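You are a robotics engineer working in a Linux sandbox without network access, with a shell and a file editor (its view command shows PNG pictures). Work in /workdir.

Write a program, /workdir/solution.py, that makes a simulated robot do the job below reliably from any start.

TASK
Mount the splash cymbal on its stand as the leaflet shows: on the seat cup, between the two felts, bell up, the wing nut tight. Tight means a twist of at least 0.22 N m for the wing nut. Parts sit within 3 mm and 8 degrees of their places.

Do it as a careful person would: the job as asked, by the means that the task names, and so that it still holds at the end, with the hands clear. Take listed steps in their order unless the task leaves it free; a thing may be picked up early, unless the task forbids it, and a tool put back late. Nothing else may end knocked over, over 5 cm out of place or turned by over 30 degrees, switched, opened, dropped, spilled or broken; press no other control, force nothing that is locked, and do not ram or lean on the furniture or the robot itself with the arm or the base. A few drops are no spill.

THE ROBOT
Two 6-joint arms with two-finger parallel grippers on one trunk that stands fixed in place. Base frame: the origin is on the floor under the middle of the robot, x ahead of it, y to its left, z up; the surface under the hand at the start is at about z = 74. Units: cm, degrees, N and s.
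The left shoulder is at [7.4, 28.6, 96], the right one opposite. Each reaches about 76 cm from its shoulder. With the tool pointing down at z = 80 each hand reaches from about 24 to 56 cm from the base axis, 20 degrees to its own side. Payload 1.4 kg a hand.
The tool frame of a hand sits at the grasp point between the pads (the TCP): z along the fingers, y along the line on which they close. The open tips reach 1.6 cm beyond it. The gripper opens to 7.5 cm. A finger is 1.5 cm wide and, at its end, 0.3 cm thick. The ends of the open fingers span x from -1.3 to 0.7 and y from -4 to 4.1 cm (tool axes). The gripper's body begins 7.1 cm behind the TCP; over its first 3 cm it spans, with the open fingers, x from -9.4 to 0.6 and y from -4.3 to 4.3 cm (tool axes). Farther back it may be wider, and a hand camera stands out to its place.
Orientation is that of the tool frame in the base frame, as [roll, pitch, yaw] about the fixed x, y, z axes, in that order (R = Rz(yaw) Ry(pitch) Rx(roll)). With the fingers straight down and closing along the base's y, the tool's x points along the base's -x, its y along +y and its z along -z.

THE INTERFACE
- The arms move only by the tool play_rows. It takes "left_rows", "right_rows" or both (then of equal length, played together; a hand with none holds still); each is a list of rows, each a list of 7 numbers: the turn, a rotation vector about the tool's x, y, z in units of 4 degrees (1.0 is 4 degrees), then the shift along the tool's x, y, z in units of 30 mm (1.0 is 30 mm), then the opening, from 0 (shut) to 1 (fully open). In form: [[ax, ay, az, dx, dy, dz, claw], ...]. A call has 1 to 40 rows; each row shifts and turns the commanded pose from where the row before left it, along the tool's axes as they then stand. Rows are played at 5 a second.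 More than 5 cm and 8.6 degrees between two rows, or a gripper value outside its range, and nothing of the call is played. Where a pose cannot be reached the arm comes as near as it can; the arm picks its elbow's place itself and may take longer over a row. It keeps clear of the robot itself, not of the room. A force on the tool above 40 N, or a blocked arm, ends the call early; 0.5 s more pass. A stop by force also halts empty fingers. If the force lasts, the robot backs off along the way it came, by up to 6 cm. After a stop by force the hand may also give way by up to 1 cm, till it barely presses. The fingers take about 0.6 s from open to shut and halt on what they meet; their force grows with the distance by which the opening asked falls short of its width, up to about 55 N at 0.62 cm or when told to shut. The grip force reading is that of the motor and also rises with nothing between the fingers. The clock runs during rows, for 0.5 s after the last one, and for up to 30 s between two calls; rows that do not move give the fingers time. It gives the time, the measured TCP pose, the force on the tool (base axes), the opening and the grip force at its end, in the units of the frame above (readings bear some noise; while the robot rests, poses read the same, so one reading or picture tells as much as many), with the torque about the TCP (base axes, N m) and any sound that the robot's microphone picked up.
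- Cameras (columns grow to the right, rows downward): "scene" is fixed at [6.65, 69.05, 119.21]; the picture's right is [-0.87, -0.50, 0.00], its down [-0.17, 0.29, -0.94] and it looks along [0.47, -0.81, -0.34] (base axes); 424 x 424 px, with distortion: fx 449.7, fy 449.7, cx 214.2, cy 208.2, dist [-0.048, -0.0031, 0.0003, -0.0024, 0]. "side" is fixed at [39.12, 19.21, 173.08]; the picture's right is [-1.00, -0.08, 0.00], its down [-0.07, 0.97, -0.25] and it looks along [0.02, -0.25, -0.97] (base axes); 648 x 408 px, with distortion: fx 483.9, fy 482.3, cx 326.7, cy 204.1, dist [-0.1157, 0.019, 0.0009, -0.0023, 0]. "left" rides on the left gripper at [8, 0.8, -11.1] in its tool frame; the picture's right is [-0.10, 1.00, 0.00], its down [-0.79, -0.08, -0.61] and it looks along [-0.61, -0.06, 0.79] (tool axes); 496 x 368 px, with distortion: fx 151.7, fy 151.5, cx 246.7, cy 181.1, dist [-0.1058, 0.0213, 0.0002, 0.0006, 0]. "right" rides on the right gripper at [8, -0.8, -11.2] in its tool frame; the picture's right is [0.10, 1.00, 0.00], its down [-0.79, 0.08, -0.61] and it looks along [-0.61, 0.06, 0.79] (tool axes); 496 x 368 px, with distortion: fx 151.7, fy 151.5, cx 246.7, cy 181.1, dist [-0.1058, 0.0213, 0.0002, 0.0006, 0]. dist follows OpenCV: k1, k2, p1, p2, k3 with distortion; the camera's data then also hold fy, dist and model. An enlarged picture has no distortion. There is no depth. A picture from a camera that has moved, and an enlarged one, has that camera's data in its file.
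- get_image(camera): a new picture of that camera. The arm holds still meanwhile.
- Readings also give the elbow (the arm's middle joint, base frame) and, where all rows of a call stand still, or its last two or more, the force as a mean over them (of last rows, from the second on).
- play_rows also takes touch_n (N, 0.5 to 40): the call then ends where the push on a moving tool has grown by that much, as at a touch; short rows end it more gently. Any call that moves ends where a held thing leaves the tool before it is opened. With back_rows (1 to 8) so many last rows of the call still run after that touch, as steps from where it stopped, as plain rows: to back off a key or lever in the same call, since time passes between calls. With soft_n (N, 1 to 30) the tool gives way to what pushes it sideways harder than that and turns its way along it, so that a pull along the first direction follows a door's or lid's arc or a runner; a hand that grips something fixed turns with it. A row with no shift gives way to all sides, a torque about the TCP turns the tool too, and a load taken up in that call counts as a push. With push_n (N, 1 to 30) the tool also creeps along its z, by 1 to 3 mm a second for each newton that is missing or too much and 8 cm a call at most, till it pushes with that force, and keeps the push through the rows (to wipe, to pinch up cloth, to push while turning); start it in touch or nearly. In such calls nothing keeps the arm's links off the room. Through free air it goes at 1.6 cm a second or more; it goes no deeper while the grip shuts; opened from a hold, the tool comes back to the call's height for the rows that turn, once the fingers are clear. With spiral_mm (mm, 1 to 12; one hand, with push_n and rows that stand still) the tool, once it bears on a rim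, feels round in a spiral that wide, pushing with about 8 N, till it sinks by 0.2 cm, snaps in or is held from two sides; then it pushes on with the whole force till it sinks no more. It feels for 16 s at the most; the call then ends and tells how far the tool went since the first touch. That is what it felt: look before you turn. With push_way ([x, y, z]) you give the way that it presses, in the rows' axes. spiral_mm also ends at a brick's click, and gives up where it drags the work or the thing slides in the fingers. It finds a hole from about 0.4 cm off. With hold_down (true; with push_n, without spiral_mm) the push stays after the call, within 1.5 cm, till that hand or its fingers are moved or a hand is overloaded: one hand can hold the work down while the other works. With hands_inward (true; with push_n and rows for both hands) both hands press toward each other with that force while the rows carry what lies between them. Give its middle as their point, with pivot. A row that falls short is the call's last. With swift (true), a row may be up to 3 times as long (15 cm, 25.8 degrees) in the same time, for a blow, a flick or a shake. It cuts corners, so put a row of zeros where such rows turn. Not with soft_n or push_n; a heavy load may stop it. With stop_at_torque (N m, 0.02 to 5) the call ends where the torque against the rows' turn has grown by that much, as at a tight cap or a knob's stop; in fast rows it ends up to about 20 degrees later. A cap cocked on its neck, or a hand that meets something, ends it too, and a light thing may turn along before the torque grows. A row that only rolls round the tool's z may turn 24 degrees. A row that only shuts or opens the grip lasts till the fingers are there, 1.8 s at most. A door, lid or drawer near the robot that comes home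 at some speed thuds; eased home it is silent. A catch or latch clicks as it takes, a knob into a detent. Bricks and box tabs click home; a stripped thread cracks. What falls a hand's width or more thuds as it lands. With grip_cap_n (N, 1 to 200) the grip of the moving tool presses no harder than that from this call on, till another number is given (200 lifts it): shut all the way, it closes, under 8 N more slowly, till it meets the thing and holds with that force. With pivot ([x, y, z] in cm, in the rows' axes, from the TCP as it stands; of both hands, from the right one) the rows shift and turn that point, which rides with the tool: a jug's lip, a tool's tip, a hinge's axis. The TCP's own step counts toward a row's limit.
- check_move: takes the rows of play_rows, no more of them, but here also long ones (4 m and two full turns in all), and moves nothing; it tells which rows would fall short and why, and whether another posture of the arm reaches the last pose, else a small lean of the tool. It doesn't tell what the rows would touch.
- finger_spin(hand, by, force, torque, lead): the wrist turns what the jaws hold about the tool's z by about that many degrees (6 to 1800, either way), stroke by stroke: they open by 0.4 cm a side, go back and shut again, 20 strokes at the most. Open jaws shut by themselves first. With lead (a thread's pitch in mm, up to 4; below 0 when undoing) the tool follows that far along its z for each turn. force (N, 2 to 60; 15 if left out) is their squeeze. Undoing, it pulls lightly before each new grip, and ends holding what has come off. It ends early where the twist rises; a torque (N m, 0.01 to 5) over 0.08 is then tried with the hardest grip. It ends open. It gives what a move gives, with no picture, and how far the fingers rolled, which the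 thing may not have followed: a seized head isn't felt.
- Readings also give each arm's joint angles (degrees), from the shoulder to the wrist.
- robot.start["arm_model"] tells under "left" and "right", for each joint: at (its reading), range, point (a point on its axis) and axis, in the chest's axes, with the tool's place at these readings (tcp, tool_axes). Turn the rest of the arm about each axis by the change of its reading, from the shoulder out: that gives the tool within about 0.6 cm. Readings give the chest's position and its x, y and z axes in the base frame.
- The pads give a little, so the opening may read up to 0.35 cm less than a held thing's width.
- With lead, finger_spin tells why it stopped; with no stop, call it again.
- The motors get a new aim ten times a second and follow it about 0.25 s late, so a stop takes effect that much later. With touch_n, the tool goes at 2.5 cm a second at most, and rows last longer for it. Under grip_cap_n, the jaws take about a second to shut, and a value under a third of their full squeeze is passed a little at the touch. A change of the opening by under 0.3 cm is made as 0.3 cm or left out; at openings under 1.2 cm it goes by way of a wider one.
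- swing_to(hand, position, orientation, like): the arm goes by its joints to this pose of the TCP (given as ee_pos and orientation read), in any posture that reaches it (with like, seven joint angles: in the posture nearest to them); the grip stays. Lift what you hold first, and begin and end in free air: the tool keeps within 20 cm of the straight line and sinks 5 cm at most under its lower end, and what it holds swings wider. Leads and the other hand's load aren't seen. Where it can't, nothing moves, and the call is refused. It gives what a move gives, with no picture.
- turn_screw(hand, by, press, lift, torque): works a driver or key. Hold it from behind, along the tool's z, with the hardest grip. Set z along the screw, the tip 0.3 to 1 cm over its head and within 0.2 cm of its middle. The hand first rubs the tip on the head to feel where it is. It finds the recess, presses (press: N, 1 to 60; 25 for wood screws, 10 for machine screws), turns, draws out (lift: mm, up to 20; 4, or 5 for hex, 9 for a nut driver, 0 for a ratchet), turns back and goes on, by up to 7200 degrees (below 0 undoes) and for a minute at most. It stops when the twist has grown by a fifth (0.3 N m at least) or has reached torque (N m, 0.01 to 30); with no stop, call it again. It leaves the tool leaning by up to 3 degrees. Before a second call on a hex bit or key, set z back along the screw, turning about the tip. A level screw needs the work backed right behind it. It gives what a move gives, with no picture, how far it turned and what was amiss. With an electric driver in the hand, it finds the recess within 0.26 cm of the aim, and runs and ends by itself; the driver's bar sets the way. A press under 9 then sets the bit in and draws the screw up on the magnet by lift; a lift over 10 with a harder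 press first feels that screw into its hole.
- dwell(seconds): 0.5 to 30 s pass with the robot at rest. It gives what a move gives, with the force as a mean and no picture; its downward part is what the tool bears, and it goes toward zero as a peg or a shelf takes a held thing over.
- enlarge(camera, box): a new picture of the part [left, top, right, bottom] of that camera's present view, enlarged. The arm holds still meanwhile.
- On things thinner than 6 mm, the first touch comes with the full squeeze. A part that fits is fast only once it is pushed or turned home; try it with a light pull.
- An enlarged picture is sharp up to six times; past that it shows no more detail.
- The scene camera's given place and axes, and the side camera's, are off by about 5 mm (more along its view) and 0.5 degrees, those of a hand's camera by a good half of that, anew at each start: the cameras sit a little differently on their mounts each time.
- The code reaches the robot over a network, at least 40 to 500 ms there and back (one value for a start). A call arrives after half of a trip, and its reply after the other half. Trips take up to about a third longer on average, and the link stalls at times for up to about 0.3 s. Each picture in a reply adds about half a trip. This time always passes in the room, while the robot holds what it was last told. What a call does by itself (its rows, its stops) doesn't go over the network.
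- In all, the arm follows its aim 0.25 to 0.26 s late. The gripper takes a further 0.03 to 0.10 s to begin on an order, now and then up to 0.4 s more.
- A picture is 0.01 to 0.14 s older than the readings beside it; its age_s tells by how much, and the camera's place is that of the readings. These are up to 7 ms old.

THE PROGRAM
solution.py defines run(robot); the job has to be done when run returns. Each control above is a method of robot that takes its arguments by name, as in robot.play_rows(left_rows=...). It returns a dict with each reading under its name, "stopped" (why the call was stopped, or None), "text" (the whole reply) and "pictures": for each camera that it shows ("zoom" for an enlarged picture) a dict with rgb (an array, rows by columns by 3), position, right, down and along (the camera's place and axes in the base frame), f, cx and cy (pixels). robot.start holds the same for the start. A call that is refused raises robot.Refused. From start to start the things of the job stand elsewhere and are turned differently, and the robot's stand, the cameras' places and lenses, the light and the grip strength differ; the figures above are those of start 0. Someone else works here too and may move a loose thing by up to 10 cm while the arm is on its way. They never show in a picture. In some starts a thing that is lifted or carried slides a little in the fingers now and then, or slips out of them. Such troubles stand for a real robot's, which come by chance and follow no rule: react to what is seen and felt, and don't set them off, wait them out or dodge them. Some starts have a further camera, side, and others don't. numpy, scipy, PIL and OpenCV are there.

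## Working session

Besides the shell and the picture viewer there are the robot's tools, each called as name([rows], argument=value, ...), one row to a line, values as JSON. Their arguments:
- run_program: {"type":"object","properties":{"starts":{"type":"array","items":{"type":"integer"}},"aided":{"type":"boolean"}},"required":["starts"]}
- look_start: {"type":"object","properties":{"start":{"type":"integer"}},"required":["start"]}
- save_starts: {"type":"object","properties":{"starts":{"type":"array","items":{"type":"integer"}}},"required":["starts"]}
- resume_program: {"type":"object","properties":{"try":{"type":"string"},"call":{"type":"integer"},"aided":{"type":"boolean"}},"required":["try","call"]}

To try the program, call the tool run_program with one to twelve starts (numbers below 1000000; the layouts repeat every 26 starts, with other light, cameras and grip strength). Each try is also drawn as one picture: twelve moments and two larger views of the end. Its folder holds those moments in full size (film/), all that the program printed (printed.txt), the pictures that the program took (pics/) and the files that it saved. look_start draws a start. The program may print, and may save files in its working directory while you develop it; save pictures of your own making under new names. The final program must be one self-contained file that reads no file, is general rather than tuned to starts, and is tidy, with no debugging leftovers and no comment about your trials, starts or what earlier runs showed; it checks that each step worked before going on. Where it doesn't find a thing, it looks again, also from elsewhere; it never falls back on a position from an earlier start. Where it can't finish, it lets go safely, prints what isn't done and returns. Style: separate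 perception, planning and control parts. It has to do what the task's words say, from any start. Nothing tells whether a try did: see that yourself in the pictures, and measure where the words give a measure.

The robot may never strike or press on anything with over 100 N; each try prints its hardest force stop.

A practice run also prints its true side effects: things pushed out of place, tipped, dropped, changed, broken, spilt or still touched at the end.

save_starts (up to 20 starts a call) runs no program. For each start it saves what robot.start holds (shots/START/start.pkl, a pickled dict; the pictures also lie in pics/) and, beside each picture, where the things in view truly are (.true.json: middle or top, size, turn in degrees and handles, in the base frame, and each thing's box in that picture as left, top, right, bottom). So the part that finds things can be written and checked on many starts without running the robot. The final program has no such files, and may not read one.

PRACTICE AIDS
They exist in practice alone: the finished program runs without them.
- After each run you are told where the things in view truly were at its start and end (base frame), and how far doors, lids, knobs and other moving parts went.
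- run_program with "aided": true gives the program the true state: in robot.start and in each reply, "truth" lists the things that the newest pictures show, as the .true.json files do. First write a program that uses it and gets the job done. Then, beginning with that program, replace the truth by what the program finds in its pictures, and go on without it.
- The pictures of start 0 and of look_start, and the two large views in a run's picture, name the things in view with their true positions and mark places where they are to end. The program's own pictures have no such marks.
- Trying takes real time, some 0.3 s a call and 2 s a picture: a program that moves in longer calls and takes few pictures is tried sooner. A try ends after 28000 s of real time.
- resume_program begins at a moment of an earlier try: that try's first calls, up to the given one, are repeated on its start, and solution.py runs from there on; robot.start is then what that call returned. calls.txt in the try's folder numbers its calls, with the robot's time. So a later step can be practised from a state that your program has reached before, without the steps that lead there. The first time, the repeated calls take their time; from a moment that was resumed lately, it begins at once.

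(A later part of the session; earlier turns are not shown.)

```bash
cd /workdir; cat src/e_planning.py src/f_arm.py; cat dev/dbg.py dev/x_find.py
```

```text
# ======================================================================================
# Planning
# ======================================================================================

class Chain:
    """Forward and inverse kinematics of one arm, for many postures at once."""
    JOINTS = [0, 1, 3, 4, 5, 6]

    def __init__(self, start, side):
        model = start["arm_model"][side]
        chest = Pose(start["chest position"], np.array(start["chest axes"]).T)
        self.home = np.radians(model["at"])[self.JOINTS]
        self.low, self.high = np.radians(model["range"])[self.JOINTS].T
        self.points = chest.out(model["point"])[self.JOINTS]
        self.axes = unit(np.array(model["axis"]) @ chest.R.T)[self.JOINTS]
        self.tool = Pose(chest.out(model["tcp"]), turn(turn_of(chest.R @ np.array(model["tool_axes"]).T)))

    def frames(self, q):
        """Tool position, tool axes, Jacobian and joint places for each row of q."""
        q = np.atleast_2d(q)
        R, t = np.tile(np.eye(3), (len(q), 1, 1)), np.zeros((len(q), 3))
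        points, axes = [], []
        for point, axis, angle in zip(self.points, self.axes, (q - self.home).T):
            points.append(R @ point + t)
            axes.append(R @ axis)
            R = R @ turn(angle[:, None] * axis)
            t = points[-1] - R @ point
        p, points, axes = R @ self.tool.p + t, np.stack(points, 1), np.stack(axes, 1)
        jacobian = np.concatenate([np.cross(axes, p[:, None] - points), axes], 2).transpose(0, 2, 1)
        return p, R @ self.tool.R, jacobian, points

    def poses(self, q):
        return [Pose(p, R) for p, R in zip(*self.frames(q)[:2])]

    def solve(self, poses, seed):
        """Joint angles for each pose, and how far they fall short of it."""
        goal_p, goal_R = np.array([a.p for a in poses]), np.array([a.R for a in poses])
        q = np.broadcast_to(seed, (len(poses), 6)).copy()
        weight = np.array([1, 1, 1, 20, 20, 20.0])
        for _ in range(60):
            p, R, jacobian, _ = self.frames(q)
            miss = np.c_[goal_p - p, turn_of(goal_R @ R.transpose(0, 2, 1))] * weight
            if abs(miss).max() < 1e-4:
                break
            Jt = jacobian.transpose(0, 2, 1) * weight
            step = np.linalg.solve(Jt @ Jt.transpose(0, 2, 1) + 0.05 * np.eye(6), Jt @ miss[..., None])[..., 0]
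            q = np.clip(q + step / np.maximum(abs(step).max(1, keepdims=True) / 0.3, 1), self.low, self.high)
        return q, np.linalg.norm(miss, axis=1)

    def margin(self, q):
        """Degrees to the nearest joint limit."""
        return np.degrees(np.minimum(q - self.low, self.high - q).min(-1))

    def azimuth(self, p):
        return bearing(p - self.points[0])


# ======================================================================================
# Control: the arms
# ======================================================================================

class Bias:
    """Kalman filter for how the true hand pose differs from what the motors read.

    State: joint offsets, a steady pose offset, and a local one that fades as the arm moves on.
    """
    SAG = np.radians([0, 0.54, 0, 2.5, 0, 0]) / 30
    LOCAL = spread(0.13, 0.2) ** 2

    def __init__(self, chain, q):
        self.chain, self.q = chain, q
        self.x = np.zeros(18)
        joints = np.radians([0.8, 0.7, 0.5, 2.6, 1.1, 2.0])
        mix = np.eye(18)
        mix[6:9, :6] = -chain.frames(q)[2][0, :3]
        self.P = mix @ np.diag(np.r_[joints ** 2, spread(0.5, 0.4) ** 2, self.LOCAL]) @ mix.T

    def joint_offsets(self, q):
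        p, R, jacobian, _ = self.chain.frames(q)
        lever = jacobian[:, 2] + np.cross(jacobian[:, 3:].transpose(0, 2, 1), -15 * R[:, None, :, 2])[..., 2]
        return self.x[:6] - self.SAG * lever

    def true_poses(self, q):
        return [pose.moved(self.x[6:12] + self.x[12:]) for pose in self.chain.poses(q + self.joint_offsets(q))]

    def joints_for(self, poses, seed):
        offset = self.x[6:12] + self.x[12:]
        q, short = self.chain.solve([pose.moved(-offset) for pose in poses], seed)
        return q - self.joint_offsets(q), short

    def advance(self, q):
        keep = np.exp(-np.linalg.norm(q - self.q) / 0.6 - 0.02)
        fade = np.r_[np.ones(12), np.full(6, keep)]
        self.q, self.x = q, fade * self.x
        self.P = self.P * np.outer(fade, fade) + np.diag(np.r_[np.zeros(12), self.LOCAL * (1 - keep ** 2)])

    def sensitivity(self):
        return np.c_[self.chain.frames(self.q + self.x[:6])[2][0], np.eye(6), np.eye(6)]

    def sigma(self):
        H = self.sensitivity()
        return np.sqrt(np.diag(H @ self.P @ H.T))

    def observe(self, pose, covariance):
        H = self.sensitivity()
        gain = self.P @ H.T @ np.linalg.inv(H @ self.P @ H.T + covariance)
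        start, self.P = self.x, self.P - gain @ H @ self.P
        for _ in range(3):
            self.x = start + gain @ (pose.minus(self.true_poses(self.q)[0]) + H @ (self.x - start))


class Friction:
    """Each joint trails its aim by centre + band * direction; both are learnt while it moves."""

    def __init__(self):
        self.band = np.radians([0.25, 0.7, 0.6, 0.45, 0.35, 0.3])
        self.x = np.c_[np.zeros(6), self.band]
        self.P = np.array([np.diag([b, 0.3 * b]) ** 2 for b in self.band])

    def lag(self, direction):
        return self.x[:, 0] + self.x[:, 1] * direction

    def learn(self, lag, direction, moved):
        drift = min(np.linalg.norm(moved) / 0.5, 1)
        for j, b in enumerate(self.band):
            self.P[j] += np.diag([0.3 * b, 0.08 * b]) ** 2 * (drift + 0.01)
            h = np.array([1, direction[j]])
            surprise = lag[j] - h @ self.x[j]
            if abs(direction[j]) == 1 and (abs(moved[j]) > np.radians(0.08) or surprise * direction[j] > 0):
                gain = self.P[j] @ h / (h @ self.P[j] @ h + np.radians(0.05) ** 2)
                self.x[j] += gain * surprise
                self.P[j] -= np.outer(gain, h @ self.P[j])


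class Arm:
    """One arm with its gripper; poses are true ones, as the pictures tell them."""
    OPENING = 7.5

    def __init__(self, robot, side):
        self.robot, self.side = robot, side
        self.chain = Chain(robot.start, side)
        self.friction = Friction()
        self.reply, self.q = robot.start, self.chain.home
        self.q = self.read_joints()
        self.bias = Bias(self.chain, self.q)
        self.hand = Thing([])
        self.calibrated = False
        self.mount = self.read_pose().inv() @ camera_pose(robot.start["pictures"][side])
        self.aim, self.aim_q = self.read_pose(), self.q
        self.direction = np.zeros(6)
        self.claw = 1.0
        self.load = None
        self.update(robot.start)

    def reading(self, name):
        return self.reply[f"{self.side}_{name}"]

    @property
    def width(self):
        return self.reading("width")

    @property
    def pose(self):
        return self.hand.pose

    def read_pose(self):
        turned = Rotation.from_euler("xyz", self.reading("orientation"), degrees=True)
        return Pose(self.reading("ee_pos"), turned.as_matrix())

    def read_joints(self):
        return self.chain.solve([self.read_pose()], np.radians(self.reading("joint angles"))[Chain.JOINTS])[0][0]

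    def update(self, reply):
        self.reply = reply
        self.q = self.read_joints()
        self.bias.advance(self.q)
        self.hand.solids = hand_solids(self.width)
        self.place_hand(self.bias.true_poses(self.q)[0])

    def place_hand(self, pose):
        if self.load is not None:
            self.load.pose = pose @ self.hand.pose.inv() @ self.load.pose
        self.hand.pose = pose

    def observe(self, pose, covariance):
        self.bias.observe(pose, covariance + np.diag(spread(0.005, 0.02) ** 2))
        self.place_hand(self.bias.true_poses(self.q)[0])

    def joints_for(self, poses):
        return self.bias.joints_for(poses, self.q)

    def play(self, rows, **options):
        for first in range(0, len(rows), 40):
            reply = self.robot.play_rows(**{self.side + "_rows": rows[first:first + 40]}, **options)
            if reply["stopped"]:
                break
        self.update(reply)
        if reply["stopped"]:
            self.aim, self.aim_q, self.direction = self.read_pose(), self.q, np.zeros(6)
        return reply["stopped"]

    def row_to(self, aim):
        """Rows that take the commanded pose to aim, each within the allowed step."""
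        step = self.aim.inv() @ aim
        turning = turn_of(step.R)
        n = int(max(np.linalg.norm(step.p) / 4.5, np.degrees(np.linalg.norm(turning)) / 8)) + 1
        self.aim = aim
        return [[*map(float, np.degrees(turning) / n / 4), *map(float, step.p @ turn(turning * k / n) / n / 3),
                 float(self.claw)] for k in range(n)]

    def follow(self, path, free=True, **options):
        """Run through joint postures, leading each joint by its friction."""
        before = last = self.q
        aims = []
        for q in path:
            moving = abs(q - last) > np.radians(0.03)
            self.direction = np.where(moving, np.sign(q - last), self.direction)
            self.aim_q = np.where(moving, q + self.friction.lag(self.direction), self.aim_q)
            last = np.where(moving, q, last)
            aims.append(np.clip(self.aim_q, self.chain.low + 0.01, self.chain.high - 0.01))
        rows = [row for aim in self.chain.poses(np.array(aims + aims[-1:])) for row in self.row_to(aim)]
        stopped = self.play(rows, **options)
        if free and not stopped:
            self.friction.learn(self.aim_q - self.q, self.direction, self.q - before)
        return stopped

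    @staticmethod
    def easing(steps):
        return (1 - np.cos(np.linspace(0, np.pi, int(1.5 * steps) + 3)[1:])) / 2

    def travel(self, q):
        """Go to a posture by the joints."""
        reach = np.linalg.norm(self.chain.poses(q)[0].p - self.read_pose().p)
        steps = self.easing(max(np.degrees(abs(q - self.q).max()) / 5, reach / 2.5))
        return self.follow(self.q + steps[:, None] * (q - self.q))

    def move(self, pose, step=1.5, **options):
        """Go to a pose along a straight line."""
        way = pose.minus(self.pose)
        steps = self.easing(max(np.linalg.norm(way[:3]) / step, np.degrees(np.linalg.norm(way[3:])) / 4))
        return self.follow(self.joints_for([self.pose.moved(s * way) for s in steps])[0], **options)

    def settle(self, pose, within=0.04, tries=5):
        """Move to a pose and take out what the friction leaves over."""
        for _ in range(tries):
            miss = pose.minus(self.pose)
            if np.linalg.norm(miss[:3]) < within and np.degrees(np.linalg.norm(miss[3:])) < 10 * within:
                return True
            self.move(pose)
        return False

    def grip(self, width, force=200, rows=2):
        self.claw = np.clip(width / self.OPENING, 0, 1)
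        self.play([[0, 0, 0, 0, 0, 0, float(self.claw)]] * rows, grip_cap_n=force)

# ---- development harness ----
import pickle, sys, os
np.set_printoptions(precision=2,suppress=True,linewidth=170)
class Spy:
    def __init__(s,robot): s.r=robot; s.start=robot.start; s.n=0; s.truth={}; s.Refused=robot.Refused; s.note(robot.start)
    def note(s,r):
        seen={}
        for t in r.get('truth') or []: seen.setdefault(t['name'],[]).append(t)
        s.truth.update(seen)
    def __getattr__(s,k):
        if k.startswith('__') or k=='r': raise AttributeError(k)
        f=getattr(s.r,k)
        def g(**kw):
            r=f(**kw); s.n+=1; s.note(r)
            if k not in('get_image','enlarge'):
                extra=[l for l in r['text'].split('\n') if l and not l.startswith(('time_s','left_','right_','chest','right joints','left joints','stops so far'))]
                if extra or r['stopped']: print('   !!',s.n,r['stopped'],str(extra)[:300])
            return r
        return g
    def __getstate__(s): return dict(n=s.n,truth=s.truth)
    def __setstate__(s,d): s.__dict__.update(d)
    def T(s,name): return ' '.join(f"{t['centre']} yaw{t['yaw']} tilt{t['tilt']}" for t in s.truth.get(name,[]))
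def overlay(view, traces, scale=2):
    im = cv2.resize((255*(view.rgb[..., ::-1]/255)**.75).astype(np.uint8), None, fx=scale, fy=scale, interpolation=cv2.INTER_CUBIC)
    for t in traces:
        if t.view is not view: continue
        for u, g in zip(t.uv, getattr(t, 'good', np.ones(len(t.uv), bool))):
            cv2.circle(im, (int(((u[0] + .5) * scale - .5) * 16), int(((u[1] + .5) * scale - .5) * 16)), 7, (0, 255, 0) if g else (255, 0, 255), -1, cv2.LINE_AA, 4)
    return im
LAST=[]; NSAVE=[0]
_refine=refine
def refine(*a,**k):
    r=_refine(*a,**k); LAST[:]=r[0]; return r
def shot(tag,views=None,traces=None):
    traces=LAST if traces is None else traces
    views=views or list({id(t.view):t.view for t in traces}.values())
    os.makedirs('ov',exist_ok=True)
    for v in views:
        NSAVE[0]+=1; cv2.imwrite(f'ov/{NSAVE[0]:03d}_{tag}.jpg',overlay(v,traces),[1,90])
Pose.__repr__=lambda s:f'{s.p} t{np.degrees(np.arcsin(s.R[:2,2]))}'
def state(a,tag=''):
    print(f'#{a.robot.n}',tag,a.side[0],a.pose.p,'lag',a.aim.p-a.read_pose().p,'F',a.reading('wrist_force'),'T',a.reading('torque'),'w',a.width,a.reading('grasp_force'))
class Pk(pickle.Pickler):
    def reducer_override(s,o):
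        if isinstance(o,Kind): return (eval,('__import__("builtins").DEVG["%s"]'%{'stand':'STAND','seat cup':'CUP','felt':'FELT','cymbal':'CYMBAL','wing nut':'NUT'}[o.name],))
        if isinstance(o,type) and globals().get(o.__name__) is o: return (eval,('__import__("builtins").DEVG["%s"]'%o.__name__,))
        return NotImplemented
import builtins; builtins.DEVG=globals()
def save(obj,spy,tag):
    for a in obj.arms: a.reply={k:v for k,v in a.reply.items() if k!='pictures'}
    Pk(open(f'state_{spy.n}_{tag}.pkl','wb')).dump(obj); print('saved',spy.n,tag)
def load(path,robot):
    obj=pickle.load(open(path,'rb')); spy=obj.arms[0].robot; spy.r=robot; spy.start=robot.start; spy.Refused=robot.Refused
    return obj,spy

NAMES={'seat cup':'seat cup','wing nut':'wing nut','felt':'cymbal felt','cymbal':'splash cymbal','stand':'cymbal stand'}
import time
def run(robot):
    spy=Spy(robot); arms=[Arm(spy,'right'),Arm(spy,'left')]; R,L=arms; sc=Scene(arms)
    for a,s in((L,1),(R,-1)):
        a.travel(a.joints_for([Pose([30,18*s,99],leaning(-10*s,18))])[0][0])
    vs=[wide_view(a) for a in arms]
    for a,v in zip(arms,vs): calibrate_camera(a,v); print(a.calibrated,round(agreement(LAST),2),end=' ')
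    z=[enlarged_view(a,v,v.project(np.array([45,y,75.])),70) for a,v,y in ((R,vs[0],-17),(L,vs[1],17))]
    sc.vs=vs; sc.z=z; save(sc,spy,'survey')
    t=time.process_time(); print(sc.find_board(vs),sc.board.pose.p,bearing(sc.board.pose.R[:,0]),round(agreement(LAST),2),round(time.process_time()-t,1)); shot('board')
    for p in (sc.stand,sc.parts[2],sc.parts[0],sc.parts[1],sc.parts[3],sc.parts[4]):
        i=1 if p.kind is CYMBAL else 0; t=time.process_time(); n=spy.n
        ok=sc.find(p,arms[i],vs[i]); ag=sc.locate(p,[LAST[0].view],spread(.01,.1)); shot(p.kind.name)
        off=np.array(spy.truth['grey parts board'][0]['centre'])-sc.board.pose.p; off[2]=0
        tt=min(spy.truth[NAMES[p.kind.name]],key=lambda t:length(np.array(t['centre'])-p.middle))
        print(p.kind.name,ok,f'{ag:.2f}',spy.n-n,p.middle+off-tt['centre'],round(p.pose.tilt()),round(bearing(p.pose.R[:,0])),tt['tilt'],tt['yaw'],f'{time.process_time()-t:.1f}s')
```

```bash
cd /workdir; cat dev/x_base.py dev/x_cup.py dev/x_felt.py dev/x_cym.py dev/x_cym2.py dev/x_top.py dev/x_nut.py dev/x_turn2.py; cat dev/ov.py dev/mont.py
```

```text
def setup(robot):
    spy=Spy(robot); R,L=Arm(spy,'right'),Arm(spy,'left'); sc=Scene([R,L]); T=spy.truth
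    def at(t,z): return Pose([*t['centre'][:2],z],yawed(t['yaw']))
    sc.board.pose=sc.stand.pose=Pose([*T['cymbal stand'][0]['centre'][:2],BOARD_Z])
    sc.cup=Thing(CUP,at(T['seat cup'][0],BOARD_Z),'cup'); sc.nut=Thing(NUT,at(T['wing nut'][0],BOARD_Z),'nut')
    sc.felts=[Thing(FELT,at(t,BOARD_Z),'felt') for t in T['cymbal felt']]; sc.cymbal=Thing(CYMBAL,at(T['splash cymbal'][0],79.7),'cymbal')
    sc.parts=[sc.cup,sc.nut,*sc.felts,sc.cymbal]
    for a,s in((L,1),(R,-1)):
        goto(a,Pose([30,18*s,99],leaning(-10*s,18))); w=wide_view(a); print(calibrate_camera(a,w),sc.register(a,[w]),agreement(LAST)); state(a,'survey')
    return sc,spy
def goto(a,P):
    q,e=a.joints_for([P]); 
    if e[0]>.01: print('UNREACH',P,e)
    a.travel(q[0])
def pick(sc,a,part,local,az,lean,opening,force,tip=(0,0,1.0)):
    R=leaning(az,lean)
    G=lambda:Pose(part.pose.out(local)-R@tip,R)
    goto(a,G().shifted([0,0,16])); sc.look(a); a.grip(opening); a.move(G().shifted([0,0,4]))
    v=sc.look(a,(part.pose.p+UP,4)); p0=part.pose.p
    print('locate',sc.locate(part,v[1:],spread([.2,.2,.01],[.1,.1,3])),part.pose.p-p0); shot('loc')
    a.settle(G().shifted([0,0,1]),.15); a.settle(G(),.12); state(a,'at grasp'); print('  want',G().p)
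    a.grip(0,force,3); state(a,'gripped'); a.load=part
    a.move(a.pose.shifted([0,0,5])); state(a,'lifted')
def measure(sc,a,o,part,sg,tag,mid=1.):
    c=(part.pose.out([0,0,mid])+sc.on_rod(ROD_TOP-1))/2
    v=sc.look(a,(c,3.2))+(sc.look(o,(c,3.2)) if o else [])
    p0=part.pose; ag=sc.compare(part,sg,v); shot(tag,[x for x in v if x.enlarged])
    print(f'#{a.robot.n}',tag,f'ag {ag:.2f} rod {agreement(LAST,sc.stand):.2f}','rel',part.pose.p-sc.on_rod(ROD_TOP),'tilt',np.degrees(part.pose.R[:2,2]),'change',part.pose.p-p0.p,'| truth',a.robot.T({'cup':'seat cup','nut':'wing nut','felt':'cymbal felt','cymbal':'splash cymbal'}[part.name]))
def hand_for(a,part,p):
    n=part.pose.R[:,2]; H=a.pose.turned(turn(np.cross(n,UP)),part.pose.p)
    return H.shifted(p-part.pose.p)

def over(sc,R,L,part,az=25,lean=32):
    top=sc.on_rod(ROD_TOP)
    R.move(R.pose.shifted([0,0,97-R.pose.p[2]]))
    held=R.pose.inv()@part.pose
    H=Pose([0,0,0],leaning(az,lean)); H.p=top+[0,0,2]-H.out(held.p)
    R.move(H); measure(sc,R,L,part,spread(.2,2),'above',.6)
    R.settle(hand_for(R,part,top+[0,0,1.2]),.08); R.move(hand_for(R,part,top+[0,0,.5])); measure(sc,R,L,part,spread(.03,.3),'both',.6)
def down(sc,R,part,zs):
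    top=sc.on_rod(ROD_TOP)
    for z in zs:
        R.move(hand_for(R,part,top+[0,0,z]),free=False); state(R,f'z{z}'); print('     ',part.name,part.pose.p-top)
def swivel(a,centre,deg,dz=0,step=6,**k):
    P=a.pose; n=int(abs(deg)/step)+2
    return a.follow(a.joints_for([P.turned(yawed(deg*s),centre).shifted([0,0,dz*min(1,4*s)]) for s in np.linspace(0,1,n+1)[1:]])[0],free=False,**k)
def tr(a,name='wing nut'):
    a.robot.get_image(camera='left'); print('    truth',a.robot.T(name),'| stand',a.robot.T('cymbal stand'))
def push(a,d,n=4,**k):
    P=a.aim; r=a.play([r for s in np.linspace(0,1,n+1)[1:] for r in a.row_to(P.shifted(s*np.array(d)))],**k); a.aim_q=a.chain.solve([a.aim],a.aim_q)[0][0]; return r
def orbit(a,c,r,a0,a1,R,step=20,dz=0,**k):
    ang=np.linspace(a0,a1,int(abs(a1-a0)/step)+2)[1:]
    return a.follow(a.joints_for([Pose(c+r*heading(t)+UP*dz*(t-a0)/(a1-a0),R) for t in ang])[0],free=False,**k)
def setup(robot):
    spy=Spy(robot); R,L=Arm(spy,'right'),Arm(spy,'left'); sc=Scene([R,L]); T=spy.truth
    def at(t,z): return Pose([*t['centre'][:2],z],yawed(t['yaw']))
    sc.board.pose=sc.stand.pose=Pose([*T['cymbal stand'][0]['centre'][:2],BOARD_Z])
    sc.cup=Thing(CUP,at(T['seat cup'][0],BOARD_Z),'cup'); sc.nut=Thing(NUT,at(T['wing nut'][0],BOARD_Z),'nut')
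    sc.felts=[Thing(FELT,at(t,BOARD_Z),'felt') for t in T['cymbal felt']]; sc.cymbal=Thing(CYMBAL,at(T['splash cymbal'][0],79.7),'cymbal')
    sc.parts=[sc.cup,sc.nut,*sc.felts,sc.cymbal]
    for a,s in((L,1),(R,-1)):
        goto(a,Pose([30,18*s,99],leaning(-10*s,18))); w=wide_view(a); print(calibrate_camera(a,w),sc.register(a,[w]),agreement(LAST)); state(a,'survey')
    return sc,spy
def goto(a,P):
    q,e=a.joints_for([P]); 
    if e[0]>.01: print('UNREACH',P,e)
    a.travel(q[0])
def pick(sc,a,part,local,az,lean,opening,force,tip=(0,0,1.0)):
    R=leaning(az,lean)
    G=lambda:Pose(part.pose.out(local)-R@tip,R)
    goto(a,G().shifted([0,0,16])); sc.look(a); a.grip(opening); a.move(G().shifted([0,0,4]))
    v=sc.look(a,(part.pose.p+UP,4)); p0=part.pose.p
    print('locate',sc.locate(part,v[1:],spread([.2,.2,.01],[.1,.1,3])),part.pose.p-p0); shot('loc')
    a.settle(G().shifted([0,0,1]),.15); a.settle(G(),.12); state(a,'at grasp'); print('  want',G().p)
    a.grip(0,force,3); state(a,'gripped'); a.load=part
    a.move(a.pose.shifted([0,0,5])); state(a,'lifted')
def measure(sc,a,o,part,sg,tag,mid=1.):
    c=(part.pose.out([0,0,mid])+sc.on_rod(ROD_TOP-1))/2
    v=sc.look(a,(c,3.2))+(sc.look(o,(c,3.2)) if o else [])
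    p0=part.pose; ag=sc.compare(part,sg,v); shot(tag,[x for x in v if x.enlarged])
    print(f'#{a.robot.n}',tag,f'ag {ag:.2f} rod {agreement(LAST,sc.stand):.2f}','rel',part.pose.p-sc.on_rod(ROD_TOP),'tilt',np.degrees(part.pose.R[:2,2]),'change',part.pose.p-p0.p,'| truth',a.robot.T({'cup':'seat cup','nut':'wing nut','felt':'cymbal felt','cymbal':'splash cymbal'}[part.name]))
def hand_for(a,part,p):
    n=part.pose.R[:,2]; H=a.pose.turned(turn(np.cross(n,UP)),part.pose.p)
    return H.shifted(p-part.pose.p)
def run(robot):
    sc,spy=setup(robot); R,L=sc.arms; top=sc.on_rod(ROD_TOP)
    goto(L,Pose(top+[0,17,3],leaning(-15,28))); sc.look(L); state(L,'obs')
    pick(sc,R,sc.cup,[0,0,2.5],R.chain.azimuth(sc.cup.pose.p),32,4,30)
    R.move(R.pose.shifted([0,0,16]))
    held=R.pose.inv()@sc.cup.pose
    H=Pose([0,0,0],leaning(25,32)); H.p=top+[0,0,2]-H.out(held.p)
    R.move(H); measure(sc,R,L,sc.cup,spread(.15,2),'above')
    R.settle(hand_for(R,sc.cup,top+[0,0,.8]),.08); measure(sc,R,None,sc.cup,spread(.03,.3),'own');measure(sc,R,L,sc.cup,spread(.03,.3),'both')
    save(sc,spy,'cupabove')
    for z in (.4,-.4,-1.2,-2.5,-4.5):
        R.move(hand_for(R,sc.cup,top+[0,0,z]),free=z>0); state(R,f'z{z}'); print('   cup',sc.cup.pose.p-top)
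        if z in(-1.2,-4.5): measure(sc,R,L,sc.cup,spread(.1,1),'in')
    R.grip(3); R.load=None; R.move(R.pose.shifted([0,0,6])); sc.cup.pose=Pose(sc.on_rod(COLLAR_TOP)); measure(sc,R,L,sc.cup,spread(.1,1),'done')
    save(sc,spy,'cupdone')
def run(robot):
    sc,spy=setup(robot); R,L=sc.arms; top=sc.on_rod(ROD_TOP)
    goto(L,Pose(top+[0,17,3],leaning(-15,28))); sc.look(L); state(L,'obs')
    pick(sc,R,sc.cup,[0,0,2.5],R.chain.azimuth(sc.cup.pose.p),32,4,30)
    over(sc,R,L,sc.cup); down(sc,R,sc.cup,(-.6,-1.4,-2.5,-4.5))
    R.grip(3); R.load=None; R.move(R.pose.shifted([0,0,8])); sc.cup.pose=Pose(sc.on_rod(COLLAR_TOP))
    for f,zs in zip(sc.felts,[(-.6,-1.4,-2,-3,-3.8),(-.6,-1.4,-2,-2.7)]):
        pick(sc,R,f,[0,0,1.0],R.chain.azimuth(f.pose.p),32,6,10)
        over(sc,R,L,f); down(sc,R,f,zs); measure(sc,R,L,f,spread(.1,1),'in')
        R.grip(6); R.load=None; R.move(R.pose.shifted([0,0,7])); measure(sc,R,L,f,spread(.1,1),'done')
    save(sc,spy,'felts')
    n=sc.nut; yaw=bearing(n.pose.R[:,0]); az=(yaw+90-20+90)%180-90+20
    pick(sc,R,n,[0,0,1.9],az,32,6.5,25)
    over(sc,R,L,n,az=60); save(sc,spy,'nutabove')
def pinch(gamma,flip,depth=6.2,slope=7):
    n=np.array([-np.sin(np.radians(slope)),0,np.cos(np.radians(slope))]); inward=np.array([n[2],0,-n[0]])
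    z=turn(n*np.radians(gamma))@inward; y=flip*n; R=np.c_[np.cross(y,z),y,z]
    return Pose([-depth,0,.23],R)
def run(robot):
    sc,spy=setup(robot); R,L=sc.arms; top=sc.on_rod(ROD_TOP)
    # stiffness
    R.grip(0); Rm=leaning(15,32); spot=top*[1,1,0]+[0,-26,BOARD_Z]
    goto(R,Pose(spot+[0,0,12],Rm)); sc.look(R); R.move(Pose(spot+[0,0,3],Rm)); sc.look(R); R.move(Pose(spot+[0,0,1.2],Rm),free=False); push(R,[0,0,-2.5]); A0=R.aim; rng=np.random.default_rng(0); log=[]
    for k in range(30):
        P=A0.moved(rng.normal(size=6)*spread([.7,.7,.7],1.5)); R.play([r for s in(.25,.5,.75,1,1,1,1) for r in R.row_to(R.aim.moved(s*P.minus(R.aim)))]); R.aim_q=R.chain.solve([R.aim],R.aim_q)[0][0]
        log.append(dict(q=R.q,aim=R.aim_q,F=R.reading('wrist_force'),T=R.reading('torque'),tip=R.pose.out([.6,0,1.6])))
    pickle.dump(log,open('log.pkl','wb')); push(R,[0,0,6]); R.move(R.pose.shifted([0,0,12]))
    goto(L,Pose(top+[0,17,3],leaning(-15,28))); sc.look(L); state(L,'obs')
    pick(sc,R,sc.cup,[0,0,2.5],R.chain.azimuth(sc.cup.pose.p),32,4,30)
    over(sc,R,L,sc.cup); down(sc,R,sc.cup,(-.6,-1.4,-2.5,-4.5))
    R.grip(3); R.load=None; R.move(R.pose.shifted([0,0,8])); sc.cup.pose=Pose(sc.on_rod(COLLAR_TOP))
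    f=sc.felts[1]; az=R.chain.azimuth(f.pose.p); f.pose.R=yawed(az)
    pick(sc,R,f,[0,0,1.0],az,32,6,4)
    v=sc.look(R,(f.pose.p+[0,0,.6],2.5)); p0=f.pose
    for s in np.arange(.84,1.01,.02):
        f.pose=p0; f.scale=np.array([1,s,1]); print(f'{s:.2f}:{sc.locate(f,v[1:],spread(.1,1)):.2f}',end=' ')
    f.pose=p0; f.scale[1]=(R.width+.03)/3.57
    over(sc,R,L,f); down(sc,R,f,(-.6,-1.4,-2,-3,-3.8)); measure(sc,R,L,f,spread(.1,1),'in')
    R.grip(6); R.load=None; f.scale[1]=1; R.move(R.pose.shifted([0,0,7])); f.pose=Pose(sc.on_rod(COLLAR_TOP+CUP_DISC)); measure(sc,R,L,f,spread(.1,1),'done')
    save(sc,spy,'felt1')
    c=sc.cymbal; goto(R,Pose(top+[-3,-15,8],leaning(40,28))); v=sc.look(R)
    v=sc.look(L,(c.pose.p,9)); print(sc.locate(c,v[1:],spread(.2,1)),c.pose); shot('cym')
    G=pinch(90,-1); az=-70; P=Pose(c.pose.p,yawed(az-90))@G; want=leaning(az,85,-90); print(P.R[:,2],want[:,2],P.R[:,1],want[:,1])
    P=P.turned(want@P.R.T,c.pose.p+[0,0,1.25]).shifted([0,0,.25]); out=-P.R[:,0]*[1,1,0]; back=-P.R[:,2]*[1,1,0]
    L.grip(4.4); goto(L,P.shifted(out*2+back*5+[0,0,10])); sc.look(L); state(L,'hover'); print(np.degrees(L.q))
    L.move(P.shifted(out*3+back*2+[0,0,2])); v=sc.look(L,(c.pose.p,9)); state(L,'low');  print(sc.locate(c,v[1:],spread(.05,.5)),c.pose); shot('cym',v)
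    L.settle(P.shifted(out*3),.2); L.settle(P,.15); state(L,'in'); sc.look(L); state(L,'in'); print(P.p,np.degrees(L.q)); sc.look(R,(P.p,9)); tr(R,'splash cymbal')
    save(sc,spy,'cymready')
    L.grip(0,200,3); state(L,'pinched'); tr(R,'splash cymbal'); c.pose=L.pose@G.inv(); L.load=c
    L.move(L.pose.shifted([0,0,4])); state(L,'lifted'); tr(R,'splash cymbal'); print(c.pose)
    v=sc.look(L,(c.pose.p,9))+sc.look(R,(c.pose.p,9)); print(sc.compare(c,spread(.3,3),v),c.pose,L.pose.into(c.pose.p),G.inv().p); shot('held',v)
    save(sc,spy,'cymheld')
def run(robot):
    sc,spy=load('/workdir/runs/013_start0/state_146_cymheld.pkl',robot); R,L=sc.arms; top=sc.on_rod(ROD_TOP); c=sc.cymbal
    held=L.pose.inv()@c.pose
    def at(z,az=-78,d=(0,0)):
        P=Pose(top+[d[0],d[1],z-1.2],np.eye(3)); H=L.pose.turned(turn(np.cross(c.pose.R[:,2],UP)),c.pose.p)
        H=H.turned(yawed(az-bearing(H.R[:,2])),c.pose.p); return H.shifted(P.p-c.pose.p)
    L.move(L.pose.shifted([0,0,10])); state(L,'up'); print(np.degrees(L.q))
    L.move(at(3)); state(L,'over'); print(np.degrees(L.q))
    def meas(tag,sg):
        v=sc.look(L,(c.pose.p,9),(top,2.5))+sc.look(R,(c.pose.p,9),(top,2.5)); p0=c.pose
        ag=sc.compare(c,sg,v); shot(tag,v)
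        print(f'#{spy.n}',tag,f'ag {ag:.2f} rod {agreement(LAST,sc.stand):.2f}','rel',c.pose.out([0,0,1.2])-top,'tilt',np.degrees(c.pose.R[:2,2]),'change',c.pose.p-p0.p,spy.T('splash cymbal'),spy.T('cymbal stand'))
    meas('over',spread(.2,1.5))
    L.settle(at(1.5),.08); L.move(at(.6)); meas('near',spread(.05,.5))
    save(sc,spy,'cymnear')
    for z in (-.3,-.8,-1.3,-1.8,-2.3):
        L.move(at(z),free=False); state(L,f'z{z}'); print('    ',c.pose.out([0,0,1.2])-top)
    meas('in',spread(.1,1))
    save(sc,spy,'cymin')
def run(robot):
    sc,spy=load('/workdir/runs/014_start0/state_175_cymin.pkl',robot); R,L=sc.arms; top=sc.on_rod(ROD_TOP); c=sc.cymbal
    for z in (-2.6,-2.9):
        L.move(hand_for(L,c,top+[0,0,z-1.2]),free=False); state(L,f'z{z}'); print('    ',c.pose.out([0,0,1.2])-top)
    L.load=None; L.grip(3); tr(R,'splash cymbal'); out=-L.pose.R[:,0]*[1,1,0]; back=-L.pose.R[:,2]*[1,1,0]
    L.move(L.pose.shifted(out*3.5+back*2)); L.move(L.pose.shifted(back*6+[0,0,4])); state(L,'out'); tr(R,'splash cymbal')
    v=sc.look(R,(c.pose.p,9),(top,2.5)); print(sc.compare(c,spread(.2,2),v),c.pose.p-sc.on_rod(0),c.pose); shot('cym',v)
    L.grip(7.5); goto(L,Pose(top+[-2,19,4],leaning(-15,28))); sc.look(L)
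    f=sc.felts[0]; az=R.chain.azimuth(f.pose.p); f.pose.R=yawed(az); R.move(R.pose.shifted([-2,-8,2]))
    pick(sc,R,f,[0,0,1.0],az,32,6,4); f.scale[1]=(R.width+.03)/3.57
    R.move(R.pose.shifted([0,-5,3]))
    over(sc,R,L,f); down(sc,R,f,(-.4,-.9,-1.2))
    R.grip(6); R.load=None; f.scale[1]=1; R.move(R.pose.shifted([0,0,5])); f.pose=Pose(sc.on_rod(14.5)); measure(sc,R,L,f,spread(.15,1),'done'); print(f.pose.p-sc.on_rod(0))
    save(sc,spy,'felt2'); R.move(R.pose.shifted([-2,-18,0]))
    n=sc.nut; yaw=bearing(n.pose.R[:,0]); az=(yaw+90-20+90)%180-90+20
    pick(sc,R,n,[0,0,1.9],az,32,6.5,25)
    over(sc,R,L,n,az=80); save(sc,spy,'nutabove'); print(np.degrees(R.q))
def run(robot):
    sc,spy=load('/workdir/runs/011_start0/state_158_turned.pkl',robot); R,L=sc.arms; top=sc.on_rod(ROD_TOP); n=sc.nut
    for k in range(3):
        push(R,[0,0,.7]); state(R,'pull'); print('   nut',n.pose.p-top); tr(R)
    push(R,[0,0,-2.]); R.grip(7); R.load=None; tr(R); R.move(R.pose.shifted([0,0,4])); measure(sc,R,L,n,spread(.1,1),'free')
    R.grip(0); Rm=leaning(35,28); tip=Rm@[0.2,0,1.6]
    a0=bearing(n.pose.R[:,0])+90
    goto(R,Pose(top+[0,0,4]+1.7*heading(a0)-tip,Rm)); sc.look(R)
    R.settle(Pose(top+[0,0,1.0]+1.8*heading(a0)-tip,Rm),.1); state(R,'beside'); save(sc,spy,'beside')
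    for k in range(8):
        orbit(R,top+[0,0,1.0]-tip,1.8,a0-90*k,a0-90*k-90,Rm); state(R,'orbit'); d=R.pose.p+tip-top; print(f'   tip r {np.hypot(*d[:2]):.2f} a {bearing(d):.0f} z {d[2]:.2f}'); tr(R)
def see_nut(sc,R,n):
    w=wide_view(R); sc.register(R,[w]); v=close_view(R,w,n.pose.p+[0,0,.6],2.8)
    ag=sc.locate(n,[v],spread([.2,.2,.1],[1,1,8])); return ag,v
def stroke(sc,R,n,k,**opt):
    def grasp(az): Rm=leaning(az,33); return Pose(n.pose.p+[0,0,1.4]-Rm@[0,0,1.],Rm)
    yaw=bearing(n.pose.R[:,0]); az=85.
    off=(yaw-az+45)%180-45   # 0 hub, 90 tips
    az+= (off-np.clip(off,-15,15)) if off<45 else (off-90-np.clip(off-90,-4,4))
    if az>92: az=92 if az<100 else az-90
    a0=bearing(R.pose.R[:,2]); P=R.pose; G=grasp(az)
    path=[grasp(a0+(az-a0)*s) for s in R.easing(abs(az-a0)/8)]
    R.follow(R.joints_for(path)[0])
    p0=n.pose; ag,v=see_nut(sc,R,n); shot('nut',[v]); R.settle(grasp(az),.15,2)
    d=n.pose.p-sc.on_rod(0); y=bearing(n.pose.R[:,0])
    R.grip(0,40,2); R.load=n; w=R.width; T0=R.reading('torque'); F0=R.reading('wrist_force')
    r=swivel(R,n.pose.p,-min(90,az+15),**opt)
    print(f"#{R.robot.n} k{k} ag {ag:.2f} nut {d} yaw {y:.0f} dy {np.degrees(n.pose.minus(p0)[5]):.0f} az {az:.0f}->{bearing(R.pose.R[:,2]):.0f} w {w} T {T0[2]} {R.reading('torque')} F {F0} {R.reading('wrist_force')} {r}")
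    print('        ',R.robot.T('wing nut'),'|',R.robot.T('cymbal stand'),'|',R.robot.T('splash cymbal'))
    R.load=None; R.grip(7.5); n.pose=Pose(n.pose.p,yawed(bearing(n.pose.R[:,0])))
    return R.reading('torque')[2]

K=np.array([80,80,80,12,10,10.])
def press(a,poses,F,at,**k):
    q=a.joints_for(poses)[0]; p,_,J,_=a.chain.frames(q)
    F=np.broadcast_to(F,(len(q),3)); W=np.c_[F,np.cross(at-np.array([x.p for x in poses]),F)]
    return a.follow(q+np.einsum('nij,ni->nj',J,W)/100/K,free=False,**k)
def run(robot):
    sc,spy=load('/workdir/runs/016_start0/state_412_k21.pkl',robot); R,L=sc.arms; top=sc.on_rod(ROD_TOP); n=sc.nut
    L.move(L.pose.shifted([-8,10,3]))
    stroke(sc,R,n,22)
    def grasp(az): Rm=leaning(az,33); return Pose(n.pose.p+[0,0,1.4]-Rm@[0,0,1.],Rm)
    R.follow(R.joints_for([grasp(-5+90*s) for s in R.easing(11)])[0]); print(see_nut(sc,R,n)[0]); R.settle(grasp(85),.15,2); R.grip(0,200,2); R.load=n
    save(sc,spy,'gripped'); P=R.pose; c=n.pose.p+[0,0,1.9]; F=np.array([0,0,-14.])
    def rep():
        R.play([[0]*6+[0.]]*2)
        print(f"#{spy.n} az {bearing(R.pose.R[:,2]):.0f} d {n.pose.p+[0,0,1.9]-c} T {R.reading('torque')} F {R.reading('wrist_force')} w {R.width}",spy.T('wing nut'),'|',spy.T('cymbal stand'))
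    press(R,[P]*4,np.outer([.25,.5,.75,1],F),c); rep()
    for k in range(15):
        press(R,[P.turned(yawed(-8*k-s),c) for s in (2,4,6,8)],F,c); rep()
import sys,glob,os; sys.path.insert(0,'/workdir/dev')
from mont import mont
r=sys.argv[1].split('_'); d=sorted(glob.glob(f'/workdir/runs/{int(r[0]):03d}_'+(f'start{r[1]}' if len(r)>1 else '*')))[0]
fs=sorted(glob.glob(d+'/ov/*.jpg')); a=sys.argv[2] if len(sys.argv)>2 else ':'
print(len(fs))
if a[0].isalpha(): fs=[f for f in fs if a in os.path.basename(f)][-12:]
else: fs=eval('fs['+a+']') if ':' in a else [fs[int(i)] for i in a.split(',')]
cols=int(sys.argv[3]) if len(sys.argv)>3 else 3; w=int(sys.argv[4]) if len(sys.argv)>4 else 496
mont(fs,cols,w=w,h=w*368//496)
import sys,cv2,glob,numpy as np,os
def mont(fs,cols=3,out='/workdir/pics/m.png',w=496,h=368):
    ims=[]
    for f in fs:
        im=cv2.imread(f) if isinstance(f,str) else f
        s=min(w/im.shape[1],h/im.shape[0]); im=cv2.resize(im,None,fx=s,fy=s,interpolation=cv2.INTER_AREA if s<1 else cv2.INTER_CUBIC)
        c=np.zeros((h,w,3),np.uint8); c[:min(h,im.shape[0]),:min(w,im.shape[1])]=im[:h,:w]
        if isinstance(f,str): cv2.putText(c,os.path.basename(f)[:-4],(3,12),0,0.45,(0,255,255),1)
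        ims.append(c)
    while len(ims)%cols: ims.append(np.zeros((h,w,3),np.uint8))
    cv2.imwrite(out,np.vstack([np.hstack(ims[i:i+cols]) for i in range(0,len(ims),cols)]))
if __name__=='__main__':
    d=glob.glob(f'/workdir/runs/{int(sys.argv[1]):03d}_*')[0]
    fs=[f for f in sorted(glob.glob(d+'/pics/*.png')) if not os.path.basename(f).startswith('000')]
    if len(sys.argv)>2: fs=eval('fs['+sys.argv[2]+']') if ':' in sys.argv[2] else [fs[int(i)] for i in sys.argv[2].split(',')]
    cols=int(sys.argv[3]) if len(sys.argv)>3 else 3
    w=int(sys.argv[4]) if len(sys.argv)>4 else 496
    print(len(fs)); mont(fs,cols,w=w,h=w*368//496)
```

```bash
cd /workdir; cat runs/019_start1/printed.txt runs/019_start8/printed.txt; ls runs/019_start1 runs/019_start1/ov; python3 dev/ov.py 019_start1
```

```text
True 0.9 True 0.87 saved 8 survey
True [50.49 -3.2  74.9 ] 0.8761690003358903 0.88 0.2
stand True 0.83 1 [ 0.22  0.27 -7.68] 0 3 0 -90.0 0.1s
cymbal True 0.98 1 [-0.19  0.23 -0.07] 1 4 0 -90.0 0.1s
seat cup True 0.94 1 [ 0.17  0.02 -0.01] 0 -2 0 -90.0 0.6s
felt True 0.97 1 [ 0.39  0.18 -0.01] 1 -1 0 28.0 0.4s
felt True 0.96 1 [ 0.46  0.13 -0.01] 1 1 0 -90.0 0.4s
wing nut False 0.28 3 [-5.26 45.91 -0.31] 90 163 0 -65.0 2.0s
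True 0.81 True 0.93 saved 8 survey
True [45.46  1.96 74.9 ] -0.39144995759410983 0.86 0.2
stand True 0.88 2 [ 0.18  0.36 -7.66] 0 3 0 -90.0 0.2s
cymbal True 0.98 1 [0.15 0.08 0.02] 1 -1 0 -90.0 0.1s
seat cup True 0.91 1 [-0.09  0.15 -0.02] 0 6 0 149.0 0.6s
felt True 0.98 1 [ 0.05  0.14 -0.  ] 1 0 0 -90.0 0.4s
felt True 0.95 1 [-0.01  0.06  0.  ] 1 1 0 -90.0 0.5s
wing nut False 0.22 3 [-5.66 47.84  0.  ] 90 81 90 -122.0 2.0s
runs/019_start1:
calls.txt
film
film.png
ov
pics
printed.txt
solution.py
state_8_survey.pkl

runs/019_start1/ov:
001_board.jpg
002_board.jpg
003_stand.jpg
004_cymbal.jpg
005_seat cup.jpg
006_felt.jpg
007_felt.jpg
008_wing nut.jpgTraceback (most recent call last):
  File "/workdir/dev/ov.py", line 3, in <module>
    r=sys.argv[1].split('_'); d=sorted(glob.glob(f'/workdir/runs/{int(r[0]):03d}_'+(f'start{r[1]}' if len(r)>1 else '*')))[0]
                                ~~~~~~~~~~~~~~~~~~~~~~~~~~~~~~~~~~~~~~~~~~~~~~~~~~~~~~~~~~~~~~~~~~~~~~~~~~~~~~~~~~~~~~~~~~^^^
IndexError: list index out of range
```

```bash
cd /workdir; python3 dev/ov.py 019_1 : 3 560
```

```text
8
```

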